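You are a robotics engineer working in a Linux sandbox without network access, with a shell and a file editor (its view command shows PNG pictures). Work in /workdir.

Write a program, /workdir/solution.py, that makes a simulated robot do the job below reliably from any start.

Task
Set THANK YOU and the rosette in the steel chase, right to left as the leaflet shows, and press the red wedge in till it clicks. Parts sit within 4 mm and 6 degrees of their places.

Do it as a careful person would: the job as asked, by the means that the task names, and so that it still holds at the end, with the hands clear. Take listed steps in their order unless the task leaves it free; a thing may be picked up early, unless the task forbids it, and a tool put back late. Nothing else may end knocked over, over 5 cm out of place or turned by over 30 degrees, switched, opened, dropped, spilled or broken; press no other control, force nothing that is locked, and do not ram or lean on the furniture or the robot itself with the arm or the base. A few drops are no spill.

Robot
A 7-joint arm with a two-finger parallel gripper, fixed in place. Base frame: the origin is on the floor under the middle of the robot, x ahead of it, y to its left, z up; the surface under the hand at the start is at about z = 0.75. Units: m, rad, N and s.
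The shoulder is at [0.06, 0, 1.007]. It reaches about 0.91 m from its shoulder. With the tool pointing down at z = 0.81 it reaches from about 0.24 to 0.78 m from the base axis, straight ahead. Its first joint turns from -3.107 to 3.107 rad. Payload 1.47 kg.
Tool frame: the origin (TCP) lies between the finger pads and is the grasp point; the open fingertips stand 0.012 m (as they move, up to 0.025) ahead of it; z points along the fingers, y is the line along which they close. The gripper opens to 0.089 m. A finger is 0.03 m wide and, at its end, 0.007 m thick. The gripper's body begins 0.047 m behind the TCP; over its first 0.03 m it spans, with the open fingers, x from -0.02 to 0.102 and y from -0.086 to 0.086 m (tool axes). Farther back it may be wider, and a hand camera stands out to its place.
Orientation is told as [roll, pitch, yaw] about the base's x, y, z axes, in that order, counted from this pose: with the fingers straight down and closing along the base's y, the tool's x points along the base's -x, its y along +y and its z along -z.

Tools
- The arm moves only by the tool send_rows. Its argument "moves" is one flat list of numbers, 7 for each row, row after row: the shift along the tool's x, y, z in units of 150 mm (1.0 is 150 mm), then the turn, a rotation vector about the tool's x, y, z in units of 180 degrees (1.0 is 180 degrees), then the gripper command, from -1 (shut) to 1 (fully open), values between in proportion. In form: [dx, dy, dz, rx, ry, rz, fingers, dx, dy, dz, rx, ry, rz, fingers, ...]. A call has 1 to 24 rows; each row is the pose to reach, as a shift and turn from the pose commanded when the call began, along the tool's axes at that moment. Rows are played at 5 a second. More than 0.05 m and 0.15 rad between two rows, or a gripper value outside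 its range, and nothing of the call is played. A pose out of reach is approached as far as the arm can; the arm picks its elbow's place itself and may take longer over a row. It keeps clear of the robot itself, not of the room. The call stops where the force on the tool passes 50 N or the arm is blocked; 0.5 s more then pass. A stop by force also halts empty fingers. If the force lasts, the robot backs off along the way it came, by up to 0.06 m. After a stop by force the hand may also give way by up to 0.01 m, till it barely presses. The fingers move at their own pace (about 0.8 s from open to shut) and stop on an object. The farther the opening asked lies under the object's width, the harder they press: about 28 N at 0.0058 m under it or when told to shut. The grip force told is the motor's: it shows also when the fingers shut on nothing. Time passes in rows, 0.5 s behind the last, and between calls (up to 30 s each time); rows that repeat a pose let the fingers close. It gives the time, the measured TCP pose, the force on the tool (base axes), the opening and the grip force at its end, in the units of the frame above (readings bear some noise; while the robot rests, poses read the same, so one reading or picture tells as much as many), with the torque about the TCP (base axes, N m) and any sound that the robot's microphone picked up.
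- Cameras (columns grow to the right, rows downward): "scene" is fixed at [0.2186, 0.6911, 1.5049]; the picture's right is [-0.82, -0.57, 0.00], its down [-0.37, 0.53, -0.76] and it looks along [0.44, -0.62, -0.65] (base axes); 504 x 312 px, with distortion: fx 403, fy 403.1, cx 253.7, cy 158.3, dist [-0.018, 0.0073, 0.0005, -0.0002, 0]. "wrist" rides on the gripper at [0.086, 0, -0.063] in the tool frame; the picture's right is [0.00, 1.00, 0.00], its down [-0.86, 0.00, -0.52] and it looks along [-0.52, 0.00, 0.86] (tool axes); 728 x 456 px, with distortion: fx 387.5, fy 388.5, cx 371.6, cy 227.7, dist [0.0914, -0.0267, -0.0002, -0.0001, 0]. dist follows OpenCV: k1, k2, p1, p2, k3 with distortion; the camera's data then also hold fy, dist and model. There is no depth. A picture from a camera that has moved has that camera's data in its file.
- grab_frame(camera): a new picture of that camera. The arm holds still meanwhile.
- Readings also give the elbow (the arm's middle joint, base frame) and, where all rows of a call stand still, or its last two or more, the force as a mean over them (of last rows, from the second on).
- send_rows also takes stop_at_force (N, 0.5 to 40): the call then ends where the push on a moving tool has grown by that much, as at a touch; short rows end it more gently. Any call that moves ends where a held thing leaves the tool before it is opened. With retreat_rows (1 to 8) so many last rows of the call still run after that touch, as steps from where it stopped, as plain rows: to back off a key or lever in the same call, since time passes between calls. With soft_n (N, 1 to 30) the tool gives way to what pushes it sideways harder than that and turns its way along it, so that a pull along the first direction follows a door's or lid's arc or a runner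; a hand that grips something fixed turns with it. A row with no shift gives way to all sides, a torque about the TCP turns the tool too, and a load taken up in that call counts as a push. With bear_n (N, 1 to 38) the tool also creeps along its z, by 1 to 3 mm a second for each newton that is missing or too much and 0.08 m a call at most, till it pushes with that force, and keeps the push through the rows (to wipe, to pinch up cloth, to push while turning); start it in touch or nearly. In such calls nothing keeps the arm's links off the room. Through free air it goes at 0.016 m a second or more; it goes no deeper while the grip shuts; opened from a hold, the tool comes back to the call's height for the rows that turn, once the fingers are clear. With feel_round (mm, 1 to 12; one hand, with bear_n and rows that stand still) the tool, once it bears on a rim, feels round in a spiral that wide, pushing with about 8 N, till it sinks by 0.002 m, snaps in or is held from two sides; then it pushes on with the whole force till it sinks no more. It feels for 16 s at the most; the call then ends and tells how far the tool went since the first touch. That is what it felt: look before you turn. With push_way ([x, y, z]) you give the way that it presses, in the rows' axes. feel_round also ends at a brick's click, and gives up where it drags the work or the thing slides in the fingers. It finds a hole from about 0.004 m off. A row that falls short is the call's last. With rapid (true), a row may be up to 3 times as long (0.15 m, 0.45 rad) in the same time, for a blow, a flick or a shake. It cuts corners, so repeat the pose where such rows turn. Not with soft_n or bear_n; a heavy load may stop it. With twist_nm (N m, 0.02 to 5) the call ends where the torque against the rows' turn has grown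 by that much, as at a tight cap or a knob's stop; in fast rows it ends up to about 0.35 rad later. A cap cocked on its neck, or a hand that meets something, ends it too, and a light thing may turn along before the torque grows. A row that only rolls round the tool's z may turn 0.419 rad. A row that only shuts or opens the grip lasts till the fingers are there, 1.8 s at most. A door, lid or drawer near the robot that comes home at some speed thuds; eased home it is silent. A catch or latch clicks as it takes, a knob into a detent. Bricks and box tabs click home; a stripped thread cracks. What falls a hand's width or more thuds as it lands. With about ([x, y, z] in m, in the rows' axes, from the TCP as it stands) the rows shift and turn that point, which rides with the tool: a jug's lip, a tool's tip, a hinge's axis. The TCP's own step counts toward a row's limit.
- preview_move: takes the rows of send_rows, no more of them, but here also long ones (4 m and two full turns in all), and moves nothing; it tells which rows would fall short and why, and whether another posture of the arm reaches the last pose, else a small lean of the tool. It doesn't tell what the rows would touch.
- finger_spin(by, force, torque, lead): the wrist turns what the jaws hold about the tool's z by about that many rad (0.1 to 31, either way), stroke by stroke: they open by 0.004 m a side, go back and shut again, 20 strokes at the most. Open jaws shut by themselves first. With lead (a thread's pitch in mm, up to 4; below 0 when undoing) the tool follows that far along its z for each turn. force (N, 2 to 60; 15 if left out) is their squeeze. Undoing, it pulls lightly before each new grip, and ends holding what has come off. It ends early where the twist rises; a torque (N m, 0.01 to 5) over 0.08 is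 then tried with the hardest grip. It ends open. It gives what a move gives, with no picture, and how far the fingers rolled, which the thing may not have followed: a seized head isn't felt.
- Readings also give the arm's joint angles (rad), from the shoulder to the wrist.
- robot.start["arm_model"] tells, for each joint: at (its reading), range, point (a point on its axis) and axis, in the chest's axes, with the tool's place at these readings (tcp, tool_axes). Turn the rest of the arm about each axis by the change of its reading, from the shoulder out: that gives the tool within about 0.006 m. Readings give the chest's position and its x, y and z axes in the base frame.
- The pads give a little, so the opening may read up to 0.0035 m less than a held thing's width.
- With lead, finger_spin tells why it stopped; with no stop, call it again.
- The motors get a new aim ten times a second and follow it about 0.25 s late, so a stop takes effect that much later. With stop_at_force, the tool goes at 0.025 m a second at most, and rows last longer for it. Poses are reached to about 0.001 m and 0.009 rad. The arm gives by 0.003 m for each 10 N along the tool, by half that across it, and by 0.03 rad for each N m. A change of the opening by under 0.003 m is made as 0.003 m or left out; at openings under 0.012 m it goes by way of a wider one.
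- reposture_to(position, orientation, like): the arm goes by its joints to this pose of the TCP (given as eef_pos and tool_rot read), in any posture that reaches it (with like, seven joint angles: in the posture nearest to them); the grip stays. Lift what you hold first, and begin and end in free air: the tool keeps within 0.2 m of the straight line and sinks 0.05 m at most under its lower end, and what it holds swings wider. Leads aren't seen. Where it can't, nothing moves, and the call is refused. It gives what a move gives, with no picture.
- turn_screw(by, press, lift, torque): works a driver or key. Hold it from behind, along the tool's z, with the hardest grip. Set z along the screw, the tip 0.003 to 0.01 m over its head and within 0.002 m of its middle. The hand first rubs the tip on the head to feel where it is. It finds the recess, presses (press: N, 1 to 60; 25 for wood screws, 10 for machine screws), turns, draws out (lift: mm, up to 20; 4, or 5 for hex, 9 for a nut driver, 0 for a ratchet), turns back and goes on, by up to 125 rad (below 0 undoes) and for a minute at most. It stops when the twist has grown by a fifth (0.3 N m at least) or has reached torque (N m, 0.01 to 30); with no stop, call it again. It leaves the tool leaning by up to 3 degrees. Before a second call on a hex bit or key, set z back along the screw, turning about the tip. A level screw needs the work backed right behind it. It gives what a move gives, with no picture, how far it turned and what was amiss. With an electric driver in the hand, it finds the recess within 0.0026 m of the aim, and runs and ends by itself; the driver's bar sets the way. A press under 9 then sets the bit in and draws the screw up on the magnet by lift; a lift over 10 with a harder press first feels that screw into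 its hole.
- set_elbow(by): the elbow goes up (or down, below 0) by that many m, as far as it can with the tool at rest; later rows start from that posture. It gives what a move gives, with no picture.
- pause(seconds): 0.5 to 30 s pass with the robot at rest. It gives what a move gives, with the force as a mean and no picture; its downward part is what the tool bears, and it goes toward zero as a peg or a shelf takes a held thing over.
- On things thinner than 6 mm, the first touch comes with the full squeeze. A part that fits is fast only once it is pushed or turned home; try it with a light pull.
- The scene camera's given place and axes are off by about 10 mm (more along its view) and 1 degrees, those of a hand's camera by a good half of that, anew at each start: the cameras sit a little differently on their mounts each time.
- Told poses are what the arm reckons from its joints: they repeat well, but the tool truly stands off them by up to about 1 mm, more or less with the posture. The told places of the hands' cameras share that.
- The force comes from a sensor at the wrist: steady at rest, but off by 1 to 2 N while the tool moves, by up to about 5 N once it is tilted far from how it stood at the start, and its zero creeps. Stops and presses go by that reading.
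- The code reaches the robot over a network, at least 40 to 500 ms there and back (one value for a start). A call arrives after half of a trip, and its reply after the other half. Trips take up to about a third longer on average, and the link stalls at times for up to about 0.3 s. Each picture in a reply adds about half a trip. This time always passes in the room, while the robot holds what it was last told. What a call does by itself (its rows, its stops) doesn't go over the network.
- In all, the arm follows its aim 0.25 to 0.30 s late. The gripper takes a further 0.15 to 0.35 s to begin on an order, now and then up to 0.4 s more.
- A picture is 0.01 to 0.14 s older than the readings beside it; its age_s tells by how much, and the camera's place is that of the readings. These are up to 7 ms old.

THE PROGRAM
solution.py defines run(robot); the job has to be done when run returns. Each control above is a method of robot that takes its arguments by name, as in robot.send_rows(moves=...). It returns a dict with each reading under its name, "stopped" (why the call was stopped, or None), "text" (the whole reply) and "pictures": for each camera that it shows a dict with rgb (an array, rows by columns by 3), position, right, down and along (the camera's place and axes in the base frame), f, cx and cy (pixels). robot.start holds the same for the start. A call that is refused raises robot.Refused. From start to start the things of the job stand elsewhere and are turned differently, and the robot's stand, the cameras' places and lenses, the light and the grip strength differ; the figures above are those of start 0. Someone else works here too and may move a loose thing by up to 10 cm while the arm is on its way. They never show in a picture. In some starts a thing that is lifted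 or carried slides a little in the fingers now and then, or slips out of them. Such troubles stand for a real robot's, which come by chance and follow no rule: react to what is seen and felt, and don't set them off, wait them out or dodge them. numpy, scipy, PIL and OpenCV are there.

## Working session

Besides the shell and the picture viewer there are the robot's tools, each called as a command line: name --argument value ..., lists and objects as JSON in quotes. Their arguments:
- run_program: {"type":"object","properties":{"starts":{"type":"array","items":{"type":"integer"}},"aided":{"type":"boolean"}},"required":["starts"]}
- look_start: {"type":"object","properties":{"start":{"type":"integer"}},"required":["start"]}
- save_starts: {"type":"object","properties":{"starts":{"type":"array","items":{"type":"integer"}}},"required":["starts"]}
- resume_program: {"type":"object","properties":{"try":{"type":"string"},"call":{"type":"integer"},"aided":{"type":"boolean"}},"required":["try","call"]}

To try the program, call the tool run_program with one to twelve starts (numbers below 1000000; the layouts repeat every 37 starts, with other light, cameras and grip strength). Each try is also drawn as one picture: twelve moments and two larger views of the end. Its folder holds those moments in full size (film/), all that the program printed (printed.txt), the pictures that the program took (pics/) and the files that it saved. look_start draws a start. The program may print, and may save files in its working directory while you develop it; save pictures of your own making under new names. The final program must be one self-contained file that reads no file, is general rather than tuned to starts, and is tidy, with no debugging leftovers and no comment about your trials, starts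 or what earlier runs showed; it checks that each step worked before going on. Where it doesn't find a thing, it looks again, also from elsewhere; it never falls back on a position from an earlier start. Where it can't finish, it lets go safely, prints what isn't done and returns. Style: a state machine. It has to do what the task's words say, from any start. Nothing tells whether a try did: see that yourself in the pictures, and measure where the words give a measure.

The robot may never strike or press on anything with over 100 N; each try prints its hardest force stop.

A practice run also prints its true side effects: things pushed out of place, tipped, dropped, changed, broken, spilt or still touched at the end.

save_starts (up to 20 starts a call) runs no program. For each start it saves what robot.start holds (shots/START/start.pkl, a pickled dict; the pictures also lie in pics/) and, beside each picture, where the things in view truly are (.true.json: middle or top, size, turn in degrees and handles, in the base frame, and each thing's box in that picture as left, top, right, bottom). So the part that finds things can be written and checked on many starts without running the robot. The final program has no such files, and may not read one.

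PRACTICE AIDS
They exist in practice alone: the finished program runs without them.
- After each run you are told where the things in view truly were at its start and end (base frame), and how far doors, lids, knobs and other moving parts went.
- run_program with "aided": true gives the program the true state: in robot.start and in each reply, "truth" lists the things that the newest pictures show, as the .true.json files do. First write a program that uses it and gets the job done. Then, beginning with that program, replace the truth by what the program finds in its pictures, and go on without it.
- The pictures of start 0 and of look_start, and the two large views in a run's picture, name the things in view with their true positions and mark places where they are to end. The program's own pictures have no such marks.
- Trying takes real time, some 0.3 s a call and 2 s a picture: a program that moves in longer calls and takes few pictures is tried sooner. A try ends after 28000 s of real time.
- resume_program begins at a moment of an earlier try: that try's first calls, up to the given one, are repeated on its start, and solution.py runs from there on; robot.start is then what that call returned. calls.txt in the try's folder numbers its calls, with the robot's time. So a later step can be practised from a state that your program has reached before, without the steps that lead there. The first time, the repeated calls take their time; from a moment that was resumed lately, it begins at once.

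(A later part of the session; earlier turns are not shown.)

```bash
cd /workdir; ls; wc -l src/* dev/*.py; cat src/a_head.py src/b_things.py
```

```text
dev
pics
runs
shots
solution.py
src
start0
   124 src/a_head.py
   200 src/b_things.py
   378 src/c_vision.py
   222 src/d_find.py
    80 dev/base.py
     6 dev/build.py
    63 dev/cam.py
    21 dev/ex1.py
    33 dev/ex2.py
    21 dev/ex3.py
    15 dev/montage.py
   924 dev/sol.py
    20 dev/t1.py
    26 dev/t2.py
    22 dev/t3.py
    20 dev/t4.py
    36 dev/t5.py
    12 dev/t6.py
    37 dev/t7.py
    26 dev/t8.py
    30 dev/util.py
  2316 total
"""Set THANK YOU and the rosette in the steel chase and lock the line with the red wedge.

Everything is measured with the hand camera, which is first calibrated on the desk itself.
A part's frame has its origin in the part's middle, x along its width, y towards the top of
its letter and z out of its face. The chase's frame lies on the desk and has the same axes
as the letters set in it: the line begins at +x, by the arrow, and the wedge ends it at -x.
"""
import itertools
from dataclasses import dataclass
from functools import cached_property, lru_cache

import cv2
import numpy as np
from scipy.optimize import least_squares
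from scipy.spatial.transform import Rotation

MM = 0.001
DEG = np.pi / 180
EX, EY, EZ = np.eye(3)


# ---------------------------------------------------------------- geometry

def turn(vector):
    return cv2.Rodrigues(np.asarray(vector, float))[0]


def turn_of(matrix):
    return Rotation.from_matrix(matrix).as_rotvec()


def unit(vector):
    return vector / np.maximum(np.linalg.norm(vector, axis=-1, keepdims=True), 1e-12)


def ramp(value, low, high):
    return np.clip((value - low) / (high - low), 0, 1)


def lattice(origin, step_x, step_y, columns, rows):
    return origin + np.arange(columns)[:, None] * step_x + np.arange(rows)[:, None, None] * step_y


class Pose:
    """A rigid frame: the columns of R are its axes and p is its origin."""

    def __init__(self, R=np.eye(3), p=(0, 0, 0)):
        self.R, self.p = np.array(R, float), np.array(p, float)

    def __mul__(self, other):
        return Pose(self.R @ other.R, self.at(other.p))

    def inverse(self):
        return Pose(self.R.T, -self.p @ self.R)

    def at(self, points):
        return np.asarray(points) @ self.R.T + self.p

    def local(self, points):
        return (np.asarray(points) - self.p) @ self.R

    def shifted(self, vector):
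        return Pose(self.R, self.p + vector)

    def apart(self, other):
        return np.linalg.norm(self.p - other.p), np.linalg.norm(turn_of(self.R.T @ other.R))


CORNER_SIGNS = np.array(list(itertools.product((-1, 1), repeat=3)))
QUARTER_TURNS = np.round(Rotation.create_group('O').as_matrix())


class Boxes:
    """A set of oriented boxes."""

    def __init__(self, R, middle, half):
        self.R, self.middle, self.half = R, middle, half

    @classmethod
    def of(cls, *spans):
        """Boxes along the axes, each given as (x0, x1, y0, y1, z0, z1) in mm."""
        ends = np.array(spans, float).reshape(-1, 3, 2) * MM
        return cls(np.tile(np.eye(3), (len(ends), 1, 1)), ends.mean(2), np.ptp(ends, axis=2) / 2)

    def __add__(self, other):
        return Boxes(np.concatenate([self.R, other.R]), np.concatenate([self.middle, other.middle]),
                     np.concatenate([self.half, other.half]))

    def __getitem__(self, which):
        return Boxes(self.R[which], self.middle[which], self.half[which])

    def placed(self, pose):
        return Boxes(pose.R @ self.R, pose.at(self.middle), self.half)

    def corners(self):
        return self.middle[:, None] + (CORNER_SIGNS * self.half[:, None]) @ self.R.transpose(0, 2, 1)

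    def lowest(self):
        return self.corners()[..., 2].min()

    def gaps(self, other):
        """Separation of each of these boxes from each of the others; below 0 where they overlap."""
        mine = self.R.transpose(0, 2, 1)[:, None]
        theirs = other.R.transpose(0, 2, 1)[None]
        crossed = np.cross(mine[:, :, :, None], theirs[:, :, None])
        crossed = crossed.reshape(len(self.half), len(other.half), 9, 3)
        size = crossed.shape[:2] + (3, 3)
        crossed = np.where(np.linalg.norm(crossed, axis=-1, keepdims=True) > 1e-3, unit(crossed), EZ)
        axes = np.concatenate([np.broadcast_to(mine, size), np.broadcast_to(theirs, size), crossed], 2)
        between = np.abs(axes @ (other.middle[None] - self.middle[:, None])[..., None])
        reach = (np.abs(axes @ self.R[:, None]) @ self.half[:, None, :, None]
                 + np.abs(axes @ other.R[None]) @ other.half[None, :, :, None])
        return (between - reach)[..., 0].max(2)

    def hide(self, points, eye):
        """Which of the points lie behind a box, as seen from the eye."""
        start = (points[None] - self.middle[:, None]) @ self.R
        way = (eye - points)[None] @ self.R + 1e-12
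        first, second = (-self.half[:, None] - start) / way, (self.half[:, None] - start) / way
        enter, leave = np.minimum(first, second).max(2), np.maximum(first, second).min(2)
        return ((enter < leave) & (leave > 0) & (enter < 1)).any(0)


NOTHING = Boxes.of()


# ---------------------------------------------------------------- the hand and the things

TOOL_DOWN = np.diag([-1.0, 1.0, -1.0])
FULL_OPENING = 89 * MM
FINGER_HALF_WIDTH = 15 * MM
CAMERA_PLACE = np.array([86, 0, -63]) * MM
CAMERA_AXIS = np.array([-0.517, 0, 0.856])


def tip_ahead(opening):
    """How far the fingertips stand ahead of the TCP."""
    return np.interp(opening / MM, [0, 24, 35, 50, 70, 89], [24.5, 25, 24.6, 22.9, 18.7, 12.3]) * MM


def hand_boxes(opening, closed_to=None):
    """The hand in the tool frame, pads first, with the room that the pads sweep as they close."""
    tip, out = tip_ahead(opening) / MM, opening / MM / 2
    inner = out if closed_to is None else closed_to / MM / 2
    finger = [(-15, 15, inner, out + 7, -20, tip), (-9, 9, out + 2, out + 13.5, -20, tip - 9),
              (-17, 17, out + 1, out + 28, -47, tip - 42)]
    spans = [(x0, x1, side * y0, side * y1, z0, z1)
             for x0, x1, y0, y1, z0, z1 in finger for side in (1, -1)]
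    return Boxes.of(*spans, (-22, 22, -86, 86, -77, -47), (22, 103, -45, 45, -150, -47),
                    (-40, 40, -86, 86, -150, -77), (-50, 50, -55, 55, -300, -150))


LINE = ['T', 'H', 'A', 'N', 'K', 'blank', 'Y', 'O', 'U', 'rosette', 'wedge']
SPARES = ['S', 'R', 'E']
WIDTH = dict(T=17.8, H=19.6, A=20.9, N=19.8, K=19.8, blank=12, Y=19.8, O=20.6, U=19.7,
             rosette=26.6, wedge=19.6, S=17.8, R=19.3, E=16.8)
TWO_WAY = {'N', 'O', 'rosette', 'blank', 'wedge'}

# Mirrored outlines as x, y pairs in mm; a second outline is a hole.
GLYPHS = {
    'T': [(-6.1, 10, 6.1, 10, 6.1, 6.1, 2.8, 6.1, 2.8, -10, -2.8, -10, -2.8, 6.1, -6.1, 6.1)],
    'H': [(-7, 10, -1.3, 10, -1.3, 2.9, 1.3, 2.9, 1.3, 10, 7, 10, 7, -10, 1.3, -10, 1.3, -1,
           -1.3, -1, -1.3, -10, -7, -10)],
    'A': [(-5, 10, 5, 10, 7.7, -10, 2.1, -10, 1.6, -6.6, -1.6, -6.6, -2.1, -10, -7.7, -10),
          (0, 6.7, 1.2, -3.3, -1.2, -3.3)],
    'N': [(-7, 10, -1.8, 10, 1.6, 0.6, 1.6, 10, 7, 10, 7, -10, 1.9, -10, -1.6, -0.2, -1.6, -10, -7, -10)],
    'K': [(-6.4, 10, -0.9, 10, 1.4, 2.2, 1.4, 10, 7, 10, 7, -10, 1.4, -10, 1.4, -0.2, -1.2, -10,
           -7, -10, -3.5, 1.1)],
    'Y': [(-7, 10, -1.6, 10, 0, 3.7, 1.6, 10, 7, 10, 2.7, -4.6, 2.7, -10, -2.7, -10, -2.7, -4.6)],
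    'O': [(-2.5, 10, 2.5, 10, 5.9, 8.4, 7.5, 5, 7.5, -5, 5.9, -8.4, 2.5, -10, -2.5, -10, -5.9, -8.4,
           -7.5, -5, -7.5, 5, -5.9, 8.4), (0, 6.3, 1.4, 5.4, 1.4, -5.4, 0, -6.3, -1.4, -5.4, -1.4, 5.4)],
    'U': [(-7, 10, -1.3, 10, -1.3, -5.4, 0, -6.3, 1.3, -5.4, 1.3, 10, 7, 10, 7, -5, 5.6, -8.5, 2.5, -10,
           -2.5, -10, -5.6, -8.5, -7, -5)],
    'S': [(-6, 4, -5, 8.2, -1.5, 10, 2, 10, 5, 8.3, 6, 4.5, 4.5, 1, -0.8, -3.2, -1.2, -5.4, 0, -6.2,
           1.2, -5.4, 1.2, -2.4, 6, -2.4, 5.4, -7.8, 2, -10, -2, -10, -5.2, -8, -6.1, -4.4, -4.6, -1,
           0.8, 3.4, 1.1, 5.6, 0, 6.3, -1.1, 5.6, -1.1, 4)],
    'R': [(6.7, 10, 6.7, -10, 1.2, -10, 1.2, -0.8, -1, -1, -1, -10, -6.4, -10, -6.4, -2.4, -4.4, 0.8,
           -6.7, 3.4, -6.4, 7.6, -3, 10), (1.2, 6.4, 1.2, 2.5, -1.3, 2.8, -1.3, 6.1)],
    'E': [(-5.5, 10, 5.6, 10, 5.6, -10, -5.6, -10, -5.6, -6, 0, -6, 0, -1.6, -5.2, -1.6, -5.2, 2.3,
           0, 2.3, 0, 6, -5.5, 6)],
    'rosette': [tuple(c for a in np.arange(64) * np.pi / 32 for c in
                      (radius + 0.4 * np.cos(16 * a)) * np.array([np.cos(a), np.sin(a)]))
                for radius in (10, 8.6)],
}
GLYPH_STEP = 0.5 * MM

# Colour mixes in which the inside of an edge outshines its outside; 0 stands for any change.
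BRIGHT = np.array([0.4, 0.35, 0.25])
DARK = -BRIGHT
WARM = np.array([1.0, 0, -1.0])
RED = np.array([0.7, -0.7, 0])
ANY = np.zeros(3)
WOOD_CLASS, FACE_CLASS, RED_CLASS = range(3)


def outline(ring, facing, mix, spacing, beyond=None, flip=False):
    """Edge samples round a flat ring of points.

    Each row holds the point, the way out of the ring, the face's normal, the normal of the face
    beyond the edge (0 for a marking) and the colour mix.
    """
    ring = np.asarray(ring, float)
    sense = np.sign(np.cross(ring, np.roll(ring, -1, 0)).sum(0) @ facing) * (-1 if flip else 1)
    rows = []
    for a, b in zip(ring, np.roll(ring, -1, 0)):
        count = max(1, round(np.linalg.norm(b - a) / spacing))
        out = unit(np.cross(b - a, facing)) * sense
        other = np.zeros(3) if beyond is None else beyond(out)
        rows += [np.r_[a + (b - a) * (k + 0.5) / count, out, facing, other, mix] for k in range(count)]
    return np.array(rows)


def level_ring(pairs, height):
    return np.array([(x, y, height) for x, y in np.reshape(pairs, (-1, 2))]) * MM


def rectangle(x0, x1, y0, y1, height):
    return level_ring((x0, y0, x1, y0, x1, y1, x0, y1), height)


def prism_outline(section, half_depth, mix):
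    """Silhouette samples of a convex x-z section (mm) drawn out along y."""
    section = np.array(section, float)
    ends = [np.insert(section, 1, side * half_depth, axis=1) * MM for side in (1, -1)]
    middle = ends[0].mean(0) * (1, 0, 1)
    sides = [np.array([ends[0][k - 1], ends[0][k], ends[1][k], ends[1][k - 1]]) for k in range(len(section))]
    faces = ends + sides
    normals = unit(np.array([np.cross(f[1] - f[0], f[2] - f[1]) for f in faces]))
    normals *= np.sign([(f[0] - middle) @ n for f, n in zip(faces, normals)])[:, None]
    offsets = np.array([f[0] @ n for f, n in zip(faces, normals)])
    rows = []
    for k, face in enumerate(faces):
        samples = outline(face, normals[k], mix, 3.5 * MM)
        distance = np.abs(samples[:, :3] @ normals.T - offsets) + (np.arange(len(faces)) == k)
        samples[:, 9:12] = normals[distance.argmin(1)]
        rows.append(samples)
    return np.vstack(rows)


def upright_section(half_width, low, high):
    return [(-half_width, low), (half_width, low), (half_width, high), (-half_width, high)]


def skin(boxes, kind, top_kind, count=5):
    """Surface patches of boxes: point, normal, area in mm^2 and colour class."""
    steps = (np.arange(count) + 0.5) / count * 2 - 1
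    rows = []
    for middle, half in zip(boxes.middle, boxes.half):
        for axis, sign, a, b in itertools.product(range(3), (1, -1), steps, steps):
            normal = sign * np.eye(3)[axis]
            point = middle + half * np.roll([sign, a, b], axis)
            area = 4 * half.prod() / half[axis] / count ** 2 / MM ** 2
            covered = (np.abs(point + normal * MM - boxes.middle) < boxes.half).all(1).any()
            if not covered:
                rows.append(np.r_[point, normal, area, top_kind if normal[2] > 0 else kind])
    return np.array(rows, np.float32)


class Shape:
    """What a part looks like and how much room it takes."""

    def __init__(self, name):
        self.name = name
        half = WIDTH.get(name, 20) / 2
        if name == 'wedge':
            self.boxes = Boxes.of((-half, half, -12, 12, -12, 4.6), (-8, 8, -8, 8, 4.6, 17.8),
                                  (-7, 7, -12, 12, -17.8, -12))
            body = [(-5.8, -17.8), (5.8, -17.8), (half, -11.8), (half, 4.6), (-half, 4.6), (-half, -11.8)]
            self.edges = np.vstack([prism_outline(body, 11.9, RED),
                                    prism_outline(upright_section(7.6, 4.6, 17.5), 7.6, RED)])
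            self.skin = skin(self.boxes, RED_CLASS, RED_CLASS, 4)
        elif name == 'blank':
            self.boxes = Boxes.of((-half, half, -12, 12, -9.75, 9.75))
            self.edges = prism_outline(upright_section(half, -9.75, 9.75), 12, WARM)
            self.skin = skin(self.boxes, WOOD_CLASS, WOOD_CLASS)
        else:
            self.boxes = Boxes.of((-half, half, -12, 12, -11.6, 11.6))
            wood = prism_outline(upright_section(half - 0.1, -11.6, 10.4), 11.9, WARM)
            rings = [outline(level_ring(ring, 11.6), EZ, BRIGHT, 3 * MM, flip=k > 0)
                     for k, ring in enumerate(GLYPHS.get(name, []))]
            rim = outline(rectangle(0.2 - half, half - 0.2, -11.8, 11.8, 11.4), EZ, DARK, 3.5 * MM)
            self.edges = np.vstack([wood[wood[:, 8] < 0.5], rim] + rings)
            self.skin = skin(self.boxes, WOOD_CLASS, FACE_CLASS)
        self.half = np.abs(self.boxes.corners()).max((0, 1))
        self.twins = [np.eye(3)]
        if name in TWO_WAY:
            self.twins += [np.diag([-1.0, -1.0, 1.0])]
        if name == 'blank':
            self.twins += [np.diag([1.0, -1.0, -1.0]), np.diag([-1.0, 1.0, -1.0])]

    @cached_property
    def glyph(self):
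        """The face as a small picture, 23 mm square, with x to the right and y down."""
        fine = np.zeros((470, 470), np.uint8)
        for k, ring in enumerate(GLYPHS[self.name]):
            corners = np.round(np.reshape(ring, (-1, 2)) * 20 + 234.5).astype(np.int32)
            cv2.fillPoly(fine, [corners], 0 if k else 255)
        if self.name == 'rosette':
            cv2.circle(fine, (235, 235), 136, 150, 26)
            cv2.circle(fine, (235, 235), 90, 55, -1)
        small = cv2.resize(fine.astype(np.float32), (47, 47), interpolation=cv2.INTER_AREA)
        return cv2.GaussianBlur(small, (0, 0), 1.3)


shape_of = lru_cache(None)(Shape)

CHASE_TOP = 14 * MM
CHASE_FLOOR = 4 * MM
LINE_START = 111.3 * MM
LINE_END = -110.9 * MM
CHASE_BOXES = Boxes.of((-124, 124, 12.6, 30.5, 0, 14), (-124, 124, -30.5, -12.6, 0, 14),
                       (111.3, 124, -13, 13, 0, 14), (-124, -110.9, -13, 13, 0, 14), (-124, 124, -13, 13, 0, 4))
CHASE_MARKS = [rectangle(-109.6, -91.5, 15.3, 26.7, 14), rectangle(-109.6, -91.5, -26.7, -15.3, 14)]
CHASE_ARROW = level_ring((79.6, -21.5, 91.6, -15.5, 91.6, -19.5, 109.6, -19.5, 109.6, -23.5, 91.6, -23.5,
                          91.6, -27.5), 14)
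CHASE_EDGES = np.vstack([outline(rectangle(-123.8, 123.8, -30.4, 30.4, 14), EZ, ANY, 4 * MM),
                         outline(rectangle(-110.9, 111.3, -12.7, 12.7, 14), EZ, ANY, 4 * MM),
                         outline(CHASE_ARROW, EZ, BRIGHT, 2 * MM)]
                        + [outline(mark, EZ, RED, 2 * MM) for mark in CHASE_MARKS])

BOARD_TOP = 8 * MM
BOARD_BOXES = Boxes.of((-88, 88, -132, 132, 0, 8), *[(x - 1.5, x + 1.5, -131, 131, 8, 11)
                                                     for x in (-84, -28, 28, 84)])
BOARD_EDGES = outline(rectangle(-88, 88, -132, 132, 7.5), EZ, ANY, 6 * MM)
```

```bash
cd /workdir; cat src/c_vision.py
```

```text
# ---------------------------------------------------------------- pictures

class Optics:
    """What is learnt about the hand camera: how it sits on its mount, and its colour cast."""

    def __init__(self):
        self.mount = np.zeros(6)
        self.white = np.ones(3, np.float32)
        self.margin = 61


class Picture:
    def __init__(self, data, tool, opening, optics):
        self.raw, self.tool, self.opening, self.optics = data['rgb'], tool, opening, optics
        self.focal = np.array([data['f'], data.get('fy', data['f'])], float)
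        self.centre = np.array([data['cx'], data['cy']], float)
        self.dist = np.array(data.get('dist', np.zeros(5)), float)
        left, _, right = np.linalg.svd(np.column_stack([data['right'], data['down'], data['along']]))
        self.told = Pose(left @ right, data['position'])
        self.refresh()

    def refresh(self):
        """Take over the latest calibration."""
        self.camera = self.told * Pose(turn(self.optics.mount[3:]), self.optics.mount[:3])
        self.eye = self.camera.p
        for name in ('rgb', 'clear', 'tones', 'classes'):
            self.__dict__.pop(name, None)

    def project(self, points):
        local = self.camera.local(points)
        depth = np.maximum(local[..., 2], MM)
        x, y = local[..., 0] / depth, local[..., 1] / depth
        k1, k2, p1, p2 = self.dist[:4]
        r = np.minimum(x * x + y * y, 2.0)
        gain = 1 + r * (k1 + r * k2)
        bent = np.stack([x * gain + 2 * p1 * x * y + p2 * (r + 2 * x * x),
                         y * gain + 2 * p2 * x * y + p1 * (r + 2 * y * y)], -1)
        return bent * self.focal + self.centre

    def slopes(self, points):
        """Pixels per metre as the points move along the base's axes, as (n, 2, 3)."""
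        moved = self.project(points[:, None] + np.eye(3) * 1e-5) - self.project(points)[:, None]
        return moved.transpose(0, 2, 1) / 1e-5

    def rays(self, pixels):
        """Directions of pixels in the camera's frame."""
        matrix = np.array([[self.focal[0], 0, self.centre[0]], [0, self.focal[1], self.centre[1]], EZ])
        flat = cv2.undistortPoints(np.reshape(pixels, (-1, 1, 2)).astype(float), matrix, self.dist)[:, 0]
        return unit(np.c_[flat, np.ones(len(flat))])

    @staticmethod
    def read(image, pixels):
        """The image's values at pixels given as (rows, columns, 2); 0 outside it."""
        return cv2.remap(image, np.clip(pixels, -9, 9999).astype(np.float32), None, cv2.INTER_LINEAR)

    def sample(self, image, points):
        return self.read(image, self.project(points))

    def shows(self, points):
        return self.sample(self.clear, np.reshape(points, (1, -1, 3)))[0] > 0.99

    def silhouette(self, boxes):
        mask = np.zeros(self.raw.shape[:2], np.uint8)
        for corners in self.project(boxes.corners()):
            cv2.fillConvexPoly(mask, cv2.convexHull(np.clip(corners, -9999, 9999).round().astype(np.int32)), 1)
        return mask

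    @cached_property
    def rgb(self):
        return cv2.GaussianBlur(self.raw.astype(np.float32), (0, 0), 0.7) / self.optics.white

    @cached_property
    def clear(self):
        """1 where the fingers do not hide the desk."""
        fingers = self.silhouette(hand_boxes(self.opening)[:6].placed(self.tool))
        fingers[[0, -1]] = fingers[:, [0, -1]] = 0
        return 1 - cv2.dilate(fingers, np.ones((self.optics.margin,) * 2, np.uint8)).astype(np.float32)

    @cached_property
    def tones(self):
        """Per pixel: how warm, how pink, and how much warmer than the dark desk."""
        r, g, b = cv2.split(self.rgb)
        total = r + g + b + 3
        warm, pink = (r - b) / total, (r - 2 * g + b) / total
        brown = (r - b)[(warm > 0.1) & (np.abs(pink) < 0.06) & (self.clear > 0)]
        desk = np.clip(np.percentile(brown, 45), 10, 30) if len(brown) > 1000 else 18
        return warm, pink, (r - b) / np.float32(desk)

    @cached_property
    def classes(self):
        """Evidence from -1 to 1 for bare wood, a stamp's face and red plastic."""
        warm, pink, level = self.tones
        red = ramp(pink, 0.14, 0.24) * ramp(warm, 0.1, 0.2)
        brown = ramp(warm, 0.05, 0.11) * (1 - red)
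        pinkish = ramp(pink, 0.012, 0.04)
        wood = brown * (1 - 0.7 * pinkish) * (0.3 + 0.7 * ramp(level, 0.9, 1.9))
        face = brown * (0.15 + 0.85 * pinkish) * (0.5 + 0.5 * ramp(level, 0.4, 1.2))
        return ((2 * np.stack([wood, face, red]) - 1) * self.clear).astype(np.float32)


def plan_view(pictures, layer, points):
    """Mean of one layer of the pictures at the points, and how many pictures show each."""
    seen = [picture.sample(picture.clear, points) > 0.99 for picture in pictures]
    total = sum(picture.sample(layer(picture), points) * mask for picture, mask in zip(pictures, seen))
    count = np.sum(seen, 0)
    return total / np.maximum(count, 1), count


# ---------------------------------------------------------------- calibration

def matched_rays(pictures, middle):
    """Pairs of rays from two pictures each that meet at one feature on the desk."""
    step, size = 0.8 * MM, 720
    corner = middle - step * size / 2 * (EX + EY)
    plane = lattice(corner, step * EX, step * EY, size, size)
    sift, features = cv2.SIFT_create(1500, contrastThreshold=0.02), []
    for picture in pictures:
        pixels = picture.project(plane)
        grey = picture.read(cv2.cvtColor(picture.raw, cv2.COLOR_RGB2GRAY), pixels)
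        usable = cv2.erode((picture.read(picture.clear, pixels) > 0.99).astype(np.uint8), np.ones((13, 13)))
        keys, codes = sift.detectAndCompute(grey, usable)
        if len(keys) > 20:
            places = corner + np.array([(k.pt[0] - 0.25, k.pt[1] - 0.25, 0) for k in keys]) * step
            features.append((picture, places, codes, np.array([k.angle for k in keys]),
                             picture.rays(picture.project(places))))
    pairs = []
    for a, b in itertools.combinations(features, 2):
        for best, second in cv2.BFMatcher().knnMatch(a[2], b[2], k=2):
            i, j = best.queryIdx, best.trainIdx
            if (best.distance < 0.75 * second.distance and np.linalg.norm(a[1][i] - b[1][j]) < 60 * MM
                    and abs((a[3][i] - b[3][j] + 180) % 360 - 180) < 20):
                pairs.append((a[0].told, b[0].told, a[4][i], b[4][j]))
    return pairs


def calibrate(optics, pictures, middle):
    """Find the camera's true seat from features seen from several sides; middle lies on the desk."""
    pairs = matched_rays(pictures, middle + 4 * MM * EZ)
    if len(pairs) < 80:
        return False
    axes = [np.array([pair[k].R for pair in pairs]) for k in (0, 1)]
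    places = [np.array([pair[k].p for pair in pairs]) for k in (0, 1)]
    rays = [np.array([pair[k] for pair in pairs]) for k in (2, 3)]

    def meeting(mount):
        a, b = [(axes[k] @ (rays[k] @ turn(mount[3:]).T)[..., None])[..., 0] for k in (0, 1)]
        eyes = [places[k] + axes[k] @ mount[:3] for k in (0, 1)]
        normal, base = np.cross(a, b), eyes[1] - eyes[0]
        sine = np.linalg.norm(normal, axis=1) + 1e-9
        reach = (np.cross(base, b) * normal).sum(1) / sine ** 2
        miss = (base * normal).sum(1) / sine * 0.25 / np.maximum(reach, 0.05)
        return miss, eyes[0][:, 2] + a[:, 2] * reach - middle[2], sine

    def errors(mount, on_desk):
        miss, height, sine = meeting(mount)
        return np.r_[miss, (height * sine)[on_desk], mount[:3] * 0.02, mount[3:] * 0.01]

    mount, on_desk = optics.mount, []
    for scale in (3, 1, 0.3, 0.3, 0.3):
        mount = least_squares(errors, mount, args=(on_desk,), loss='cauchy', f_scale=scale * MM,
                              x_scale=[MM] * 3 + [3 * MM] * 3).x
        miss, height, _ = meeting(mount)
        near = height[(np.abs(height) < 6 * MM) & (np.abs(miss) < MM)]
        if scale < 1 and len(near) > 30:
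            on_desk = np.flatnonzero(np.abs(height - np.median(near)) < 2 * MM)
    if np.median(np.abs(miss)) > 0.6 * MM:
        return False
    pixels = np.vstack([picture.raw[::4, ::4].reshape(-1, 3) for picture in pictures]).astype(np.float32)
    paper = np.median(pixels[pixels.min(1) > np.percentile(pixels.min(1), 90)], 0)
    optics.mount, optics.white, optics.margin = mount, paper / paper.mean(), 7
    for picture in pictures:
        picture.refresh()
    return True


# ---------------------------------------------------------------- fitting shapes to pictures

def edge_offsets(picture, edges, pose, reach, cover):
    """Look for each visible edge sample across its edge.

    Gives the rows of the pose's linear equations, the offsets found (m) and their contrasts.
    """
    points = pose.at(edges[:, :3])
    sight = unit(pose.local(picture.eye) - edges[:, :3])
    facing, beyond = (edges[:, 6:9] * sight).sum(1), (edges[:, 9:12] * sight).sum(1)
    marking = ~edges[:, 9:12].any(1)
    keep = np.where(marking, facing > 0.2, (facing > 0) & (beyond <= 0))
    keep &= ~cover.hide(points + (sight * 2 * MM + edges[:, 3:6] * 0.7 * MM) @ pose.R.T, picture.eye)
    keep &= picture.shows(points)
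    if not keep.any():
        return np.zeros((0, 6)), np.zeros(0), np.zeros(0)
    edges, points = edges[keep], points[keep]
    pixels, slopes = picture.project(points), picture.slopes(points)
    along = unit((slopes @ (np.cross(edges[:, 6:9], edges[:, 3:6]) @ pose.R.T)[..., None])[..., 0])
    across = along[:, ::-1] * (1, -1)
    pull = (across[:, None] @ slopes)[:, 0]
    sense = np.sign((pull * (edges[:, 3:6] @ pose.R.T)).sum(1))[:, None]
    across, pull = across * sense, pull * sense
    scale = np.linalg.norm(pull, axis=1)
    span = np.maximum(reach * scale, 1.6)
    steps = np.linspace(-1, 1, 21) * span[:, None]
    line = pixels[:, None] + steps[..., None] * across[:, None]
    change = sum(picture.read(picture.rgb, line + (side * along - across)[:, None])
                 - picture.read(picture.rgb, line + (side * along + across)[:, None]) for side in (-0.8, 0.8)) / 2
    mix = edges[:, 12:15]
    contrast = np.where(mix.any(1)[:, None], (change * mix[:, None]).sum(2), np.linalg.norm(change, axis=2) / 1.7)
    contrast *= picture.read(picture.clear, line + 1.5 * np.sign(steps)[..., None] * across[:, None]) > 0.99
    peak = (contrast[:, 1:-1] >= contrast[:, :-2]) & (contrast[:, 1:-1] > contrast[:, 2:])
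    merit = np.sqrt(np.maximum(contrast[:, 1:-1], 0)) * peak * (1 - 0.5 * np.linspace(-0.9, 0.9, 19) ** 2)
    rows, best = np.arange(len(points)), merit.argmax(1) + 1
    before, top, after = (contrast[rows, best + k] for k in (-1, 0, 1))
    fine = np.clip((before - after) / np.minimum(2 * (before - 2 * top + after), -1e-6), -0.5, 0.5)
    offset = (steps[rows, best] + fine * span / 10) / scale
    way = pull / scale[:, None]
    return np.c_[way, np.cross(points - pose.p, way)], offset, top * (merit.max(1) > 0)


def fit_edges(pictures, edges, pose, reaches, cover=lambda pose: NOTHING, freedom=np.eye(6), firmness=(5, 20)):
    """Move a pose until its edges lie on those in the pictures.

    reaches are the search ranges (mm) of the passes, freedom's columns the motions allowed, and
    firmness how far (mm, degrees) the given pose may be off. Also gives the share of edges found.
    """
    start, support = pose, 0.0
    prior = np.diag(1 / np.repeat([firmness[0] * MM, firmness[1] * DEG], 3) ** 2)
    for reach in np.array(reaches) * MM:
        found = [edge_offsets(picture, edges, pose, reach, cover(pose)) for picture in pictures]
        rows, offset, contrast = (np.concatenate(part) for part in zip(*found))
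        if len(offset) < 10:
            return pose, 0.0
        drift = np.r_[pose.p - start.p, turn_of(pose.R @ start.R.T)]
        strength, step = ramp(contrast, 2, 12), np.zeros(6)
        for _ in range(4):
            weight = strength / (1 + ((offset - rows @ step) / (0.3 * reach)) ** 2) ** 2 / MM ** 2
            normal = freedom.T @ (rows.T @ (rows * weight[:, None]) + prior) @ freedom
            step = freedom @ np.linalg.solve(normal, freedom.T @ (rows.T @ (weight * offset) - prior @ drift))
        pose = Pose(turn(step[3:]) @ pose.R, pose.p + step[:3])
        support = np.mean(ramp(contrast, 2, 6) * np.exp(-((offset - rows @ step) / (0.8 * MM)) ** 2))
    return pose, support


ON_DESK = np.eye(6)[:, [0, 1, 5]]


class Region:
    """The pictures' colour evidence round one place, to rate many poses of a shape at once."""

    def __init__(self, pictures, middle, taken=NOTHING):
        self.middle, self.views = middle, []
        for picture in pictures:
            to_eye = picture.eye - middle
            axis = unit(-to_eye)
            right = unit(np.cross(axis, picture.camera.R[:, 1]))
            axes = np.array([right, np.cross(axis, right), axis])
            pixels = picture.project(lattice(middle - 40 * MM * (axes[0] + axes[1]), axes[0] * MM, axes[1] * MM, 81, 81))
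            free = 1 - picture.silhouette(taken).astype(np.float32)
            layers = np.stack([picture.read(layer, pixels) for layer in picture.classes])
            layers = np.minimum(layers, 2 * picture.read(free, pixels) - 0.1)
            layers = np.stack([cv2.GaussianBlur(layer, (0, 0), 1.0) for layer in layers])
            self.views.append((axes.astype(np.float32), np.float32(np.linalg.norm(to_eye)), layers.ravel()))

    def rate(self, shape, turns, places):
        """Area (mm^2, mean over the pictures) that each pose explains, less what speaks against it."""
        points, normals, area = shape.skin[:, :3].T, shape.skin[:, 3:6].T, shape.skin[:, 6]
        layer = shape.skin[:, 7].astype(np.int32) * 81 * 81
        turns, shifts = turns.astype(np.float32), (places - self.middle).astype(np.float32)
        total = 0
        for axes, distance, layers in self.views:
            local = axes @ turns
            seen = (local.reshape(-1, 3) @ points).reshape(len(turns), 3, -1) + (shifts @ axes.T)[..., None]
            zoom = distance * 1000 / (distance + seen[:, 2])
            column, row = (np.clip(seen[:, k] * zoom + 40.5, 0, 80).astype(np.int32) for k in (0, 1))
            total += (layers[layer + row * 81 + column] * np.maximum(-local[:, 2] @ normals, 0)) @ area
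        return total / len(self.views)

    def search(self, shape):
        """The best few poses of the shape here, out of all its turns."""
        random = np.random.default_rng(0)
        turns = np.concatenate([Rotation.random(1000, random).as_matrix()]
                               + [turn(EZ * k * 10 * DEG) @ QUARTER_TURNS for k in range(9)])
        places = np.tile(self.middle, (len(turns), 1))
        rates = self.rate(shape, turns, places)
        for keep, tries, passes, shift, angle in ((90, 4, 3, 2.5, 9), (30, 6, 4, 1.5, 6), (8, 16, 6, 0.7, 3)):
            order = np.argsort(-rates)[:keep]
            turns, places, rates = turns[order], places[order], rates[order]
            for _ in range(passes):
                spins = Rotation.from_rotvec(random.normal(0, angle * DEG / 1.5, (keep * tries, 3))).as_matrix()
                new_turns = spins @ np.repeat(turns, tries, 0)
                new_places = np.repeat(places, tries, 0) + random.normal(0, shift * MM / 1.5, (keep * tries, 3))
                new_rates = self.rate(shape, new_turns, new_places)
                best = new_rates.reshape(keep, tries).argmax(1) + np.arange(keep) * tries
                better = new_rates[best] > rates
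                best = best[better]
                turns[better], places[better], rates[better] = new_turns[best], new_places[best], new_rates[best]
        poses = []
        for k in np.argsort(-rates):
            pose = Pose(turns[k], places[k])
            if all(pose.apart(other * Pose(twin))[1] > 15 * DEG for other in poses for twin in shape.twins):
                poses.append(pose)
        return poses[:3]


def face_views(pictures, pose, margin, cover=NOTHING):
    """Flat views of a letter block's face, each with a weight for how well it is seen."""
    size = 47 + 2 * margin
    corner = np.array([-GLYPH_STEP * (size // 2)] * 2 + [11.6 * MM])
    face = pose.at(lattice(corner, EX * GLYPH_STEP, EY * GLYPH_STEP, size, size))
    probes = pose.at([(x * MM, y * MM, 13 * MM) for x in (-6, 0, 6) for y in (-8, 0, 8)])
    views = []
    for picture in pictures:
        sight = picture.eye - probes[4]
        slant = unit(sight) @ pose.R[:, 2]
        if slant > 0.22 and picture.shows(probes).all() and cover.hide(probes, picture.eye).sum() < 2:
            views.append((picture.sample(picture.rgb, face) @ BRIGHT.astype(np.float32),
                          slant * 0.3 / np.linalg.norm(sight)))
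    return views


def glyph_inset(shape):
    inset = max(0, round(23.5 - (shape.half[0] - MM) / GLYPH_STEP))
    return slice(1, -1), slice(inset, 47 - inset)


def glyph_match(pictures, shape, pose, cover=NOTHING):
    """Correlation of the face with the shape's glyph, and how well the face is seen."""
    views, window = face_views(pictures, pose, 0, cover), glyph_inset(shape)
    if not views:
        return 0.0, 0.0
    matches = [cv2.matchTemplate(view[window], shape.glyph[window], cv2.TM_CCOEFF_NORMED)[0, 0] for view, _ in views]
    weights = np.array([weight for _, weight in views])
    return float(np.average(matches, weights=weights ** 2)), weights.max()


def glyph_guesses(pictures, pose, names, cover):
    """The letters and poses that suit the face of a roughly placed block, best first."""
    guesses = []
    for angle in (quarter * 90 + nudge for quarter in range(4) for nudge in (-7, 0, 7)):
        turned = pose * Pose(turn(EZ * angle * DEG))
        views = sorted(face_views(pictures, turned, 8, cover), key=lambda view: -view[1])[:3]
        if not views:
            continue
        merged = sum(view * np.float32(weight / (view.std() + 1)) for view, weight in views)
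        for name in names:
            shape = shape_of(name)
            window = glyph_inset(shape)
            match = cv2.matchTemplate(merged[:, window[1].start:window[1].stop + 16][1:-1], shape.glyph[window],
                                      cv2.TM_CCOEFF_NORMED)
            _, best, _, (column, row) = cv2.minMaxLoc(match)
            shift = Pose(p=np.array([column - 8, row - 8, 0]) * GLYPH_STEP)
            guesses.append((best, name, round(angle / 90) % (2 if name in TWO_WAY else 4), turned * shift))
    distinct = {}
    for best, name, quarter, guess in sorted(guesses, key=lambda guess: -guess[0]):
        distinct.setdefault((name, quarter), (best, name, guess))
    return list(distinct.values())


@dataclass(eq=False)
class Part:
    """A part as last seen; sure is False for a letter block whose face has not been read."""
    name: str
    pose: Pose
    merit: float = 0.0
    sure: bool = True

    @property
    def shape(self):
        return shape_of(self.name)

    @property
    def boxes(self):
        return self.shape.boxes.placed(self.pose)


def fit_part(pictures, shape, pose, cover, reaches=(2.5, 2, 1.5, 1.2), **options):
    own = Boxes(shape.boxes.R, shape.boxes.middle, shape.boxes.half - 1.2 * MM)
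    return fit_edges(pictures, shape.edges, pose, reaches, lambda now: cover + own.placed(now), **options)
```

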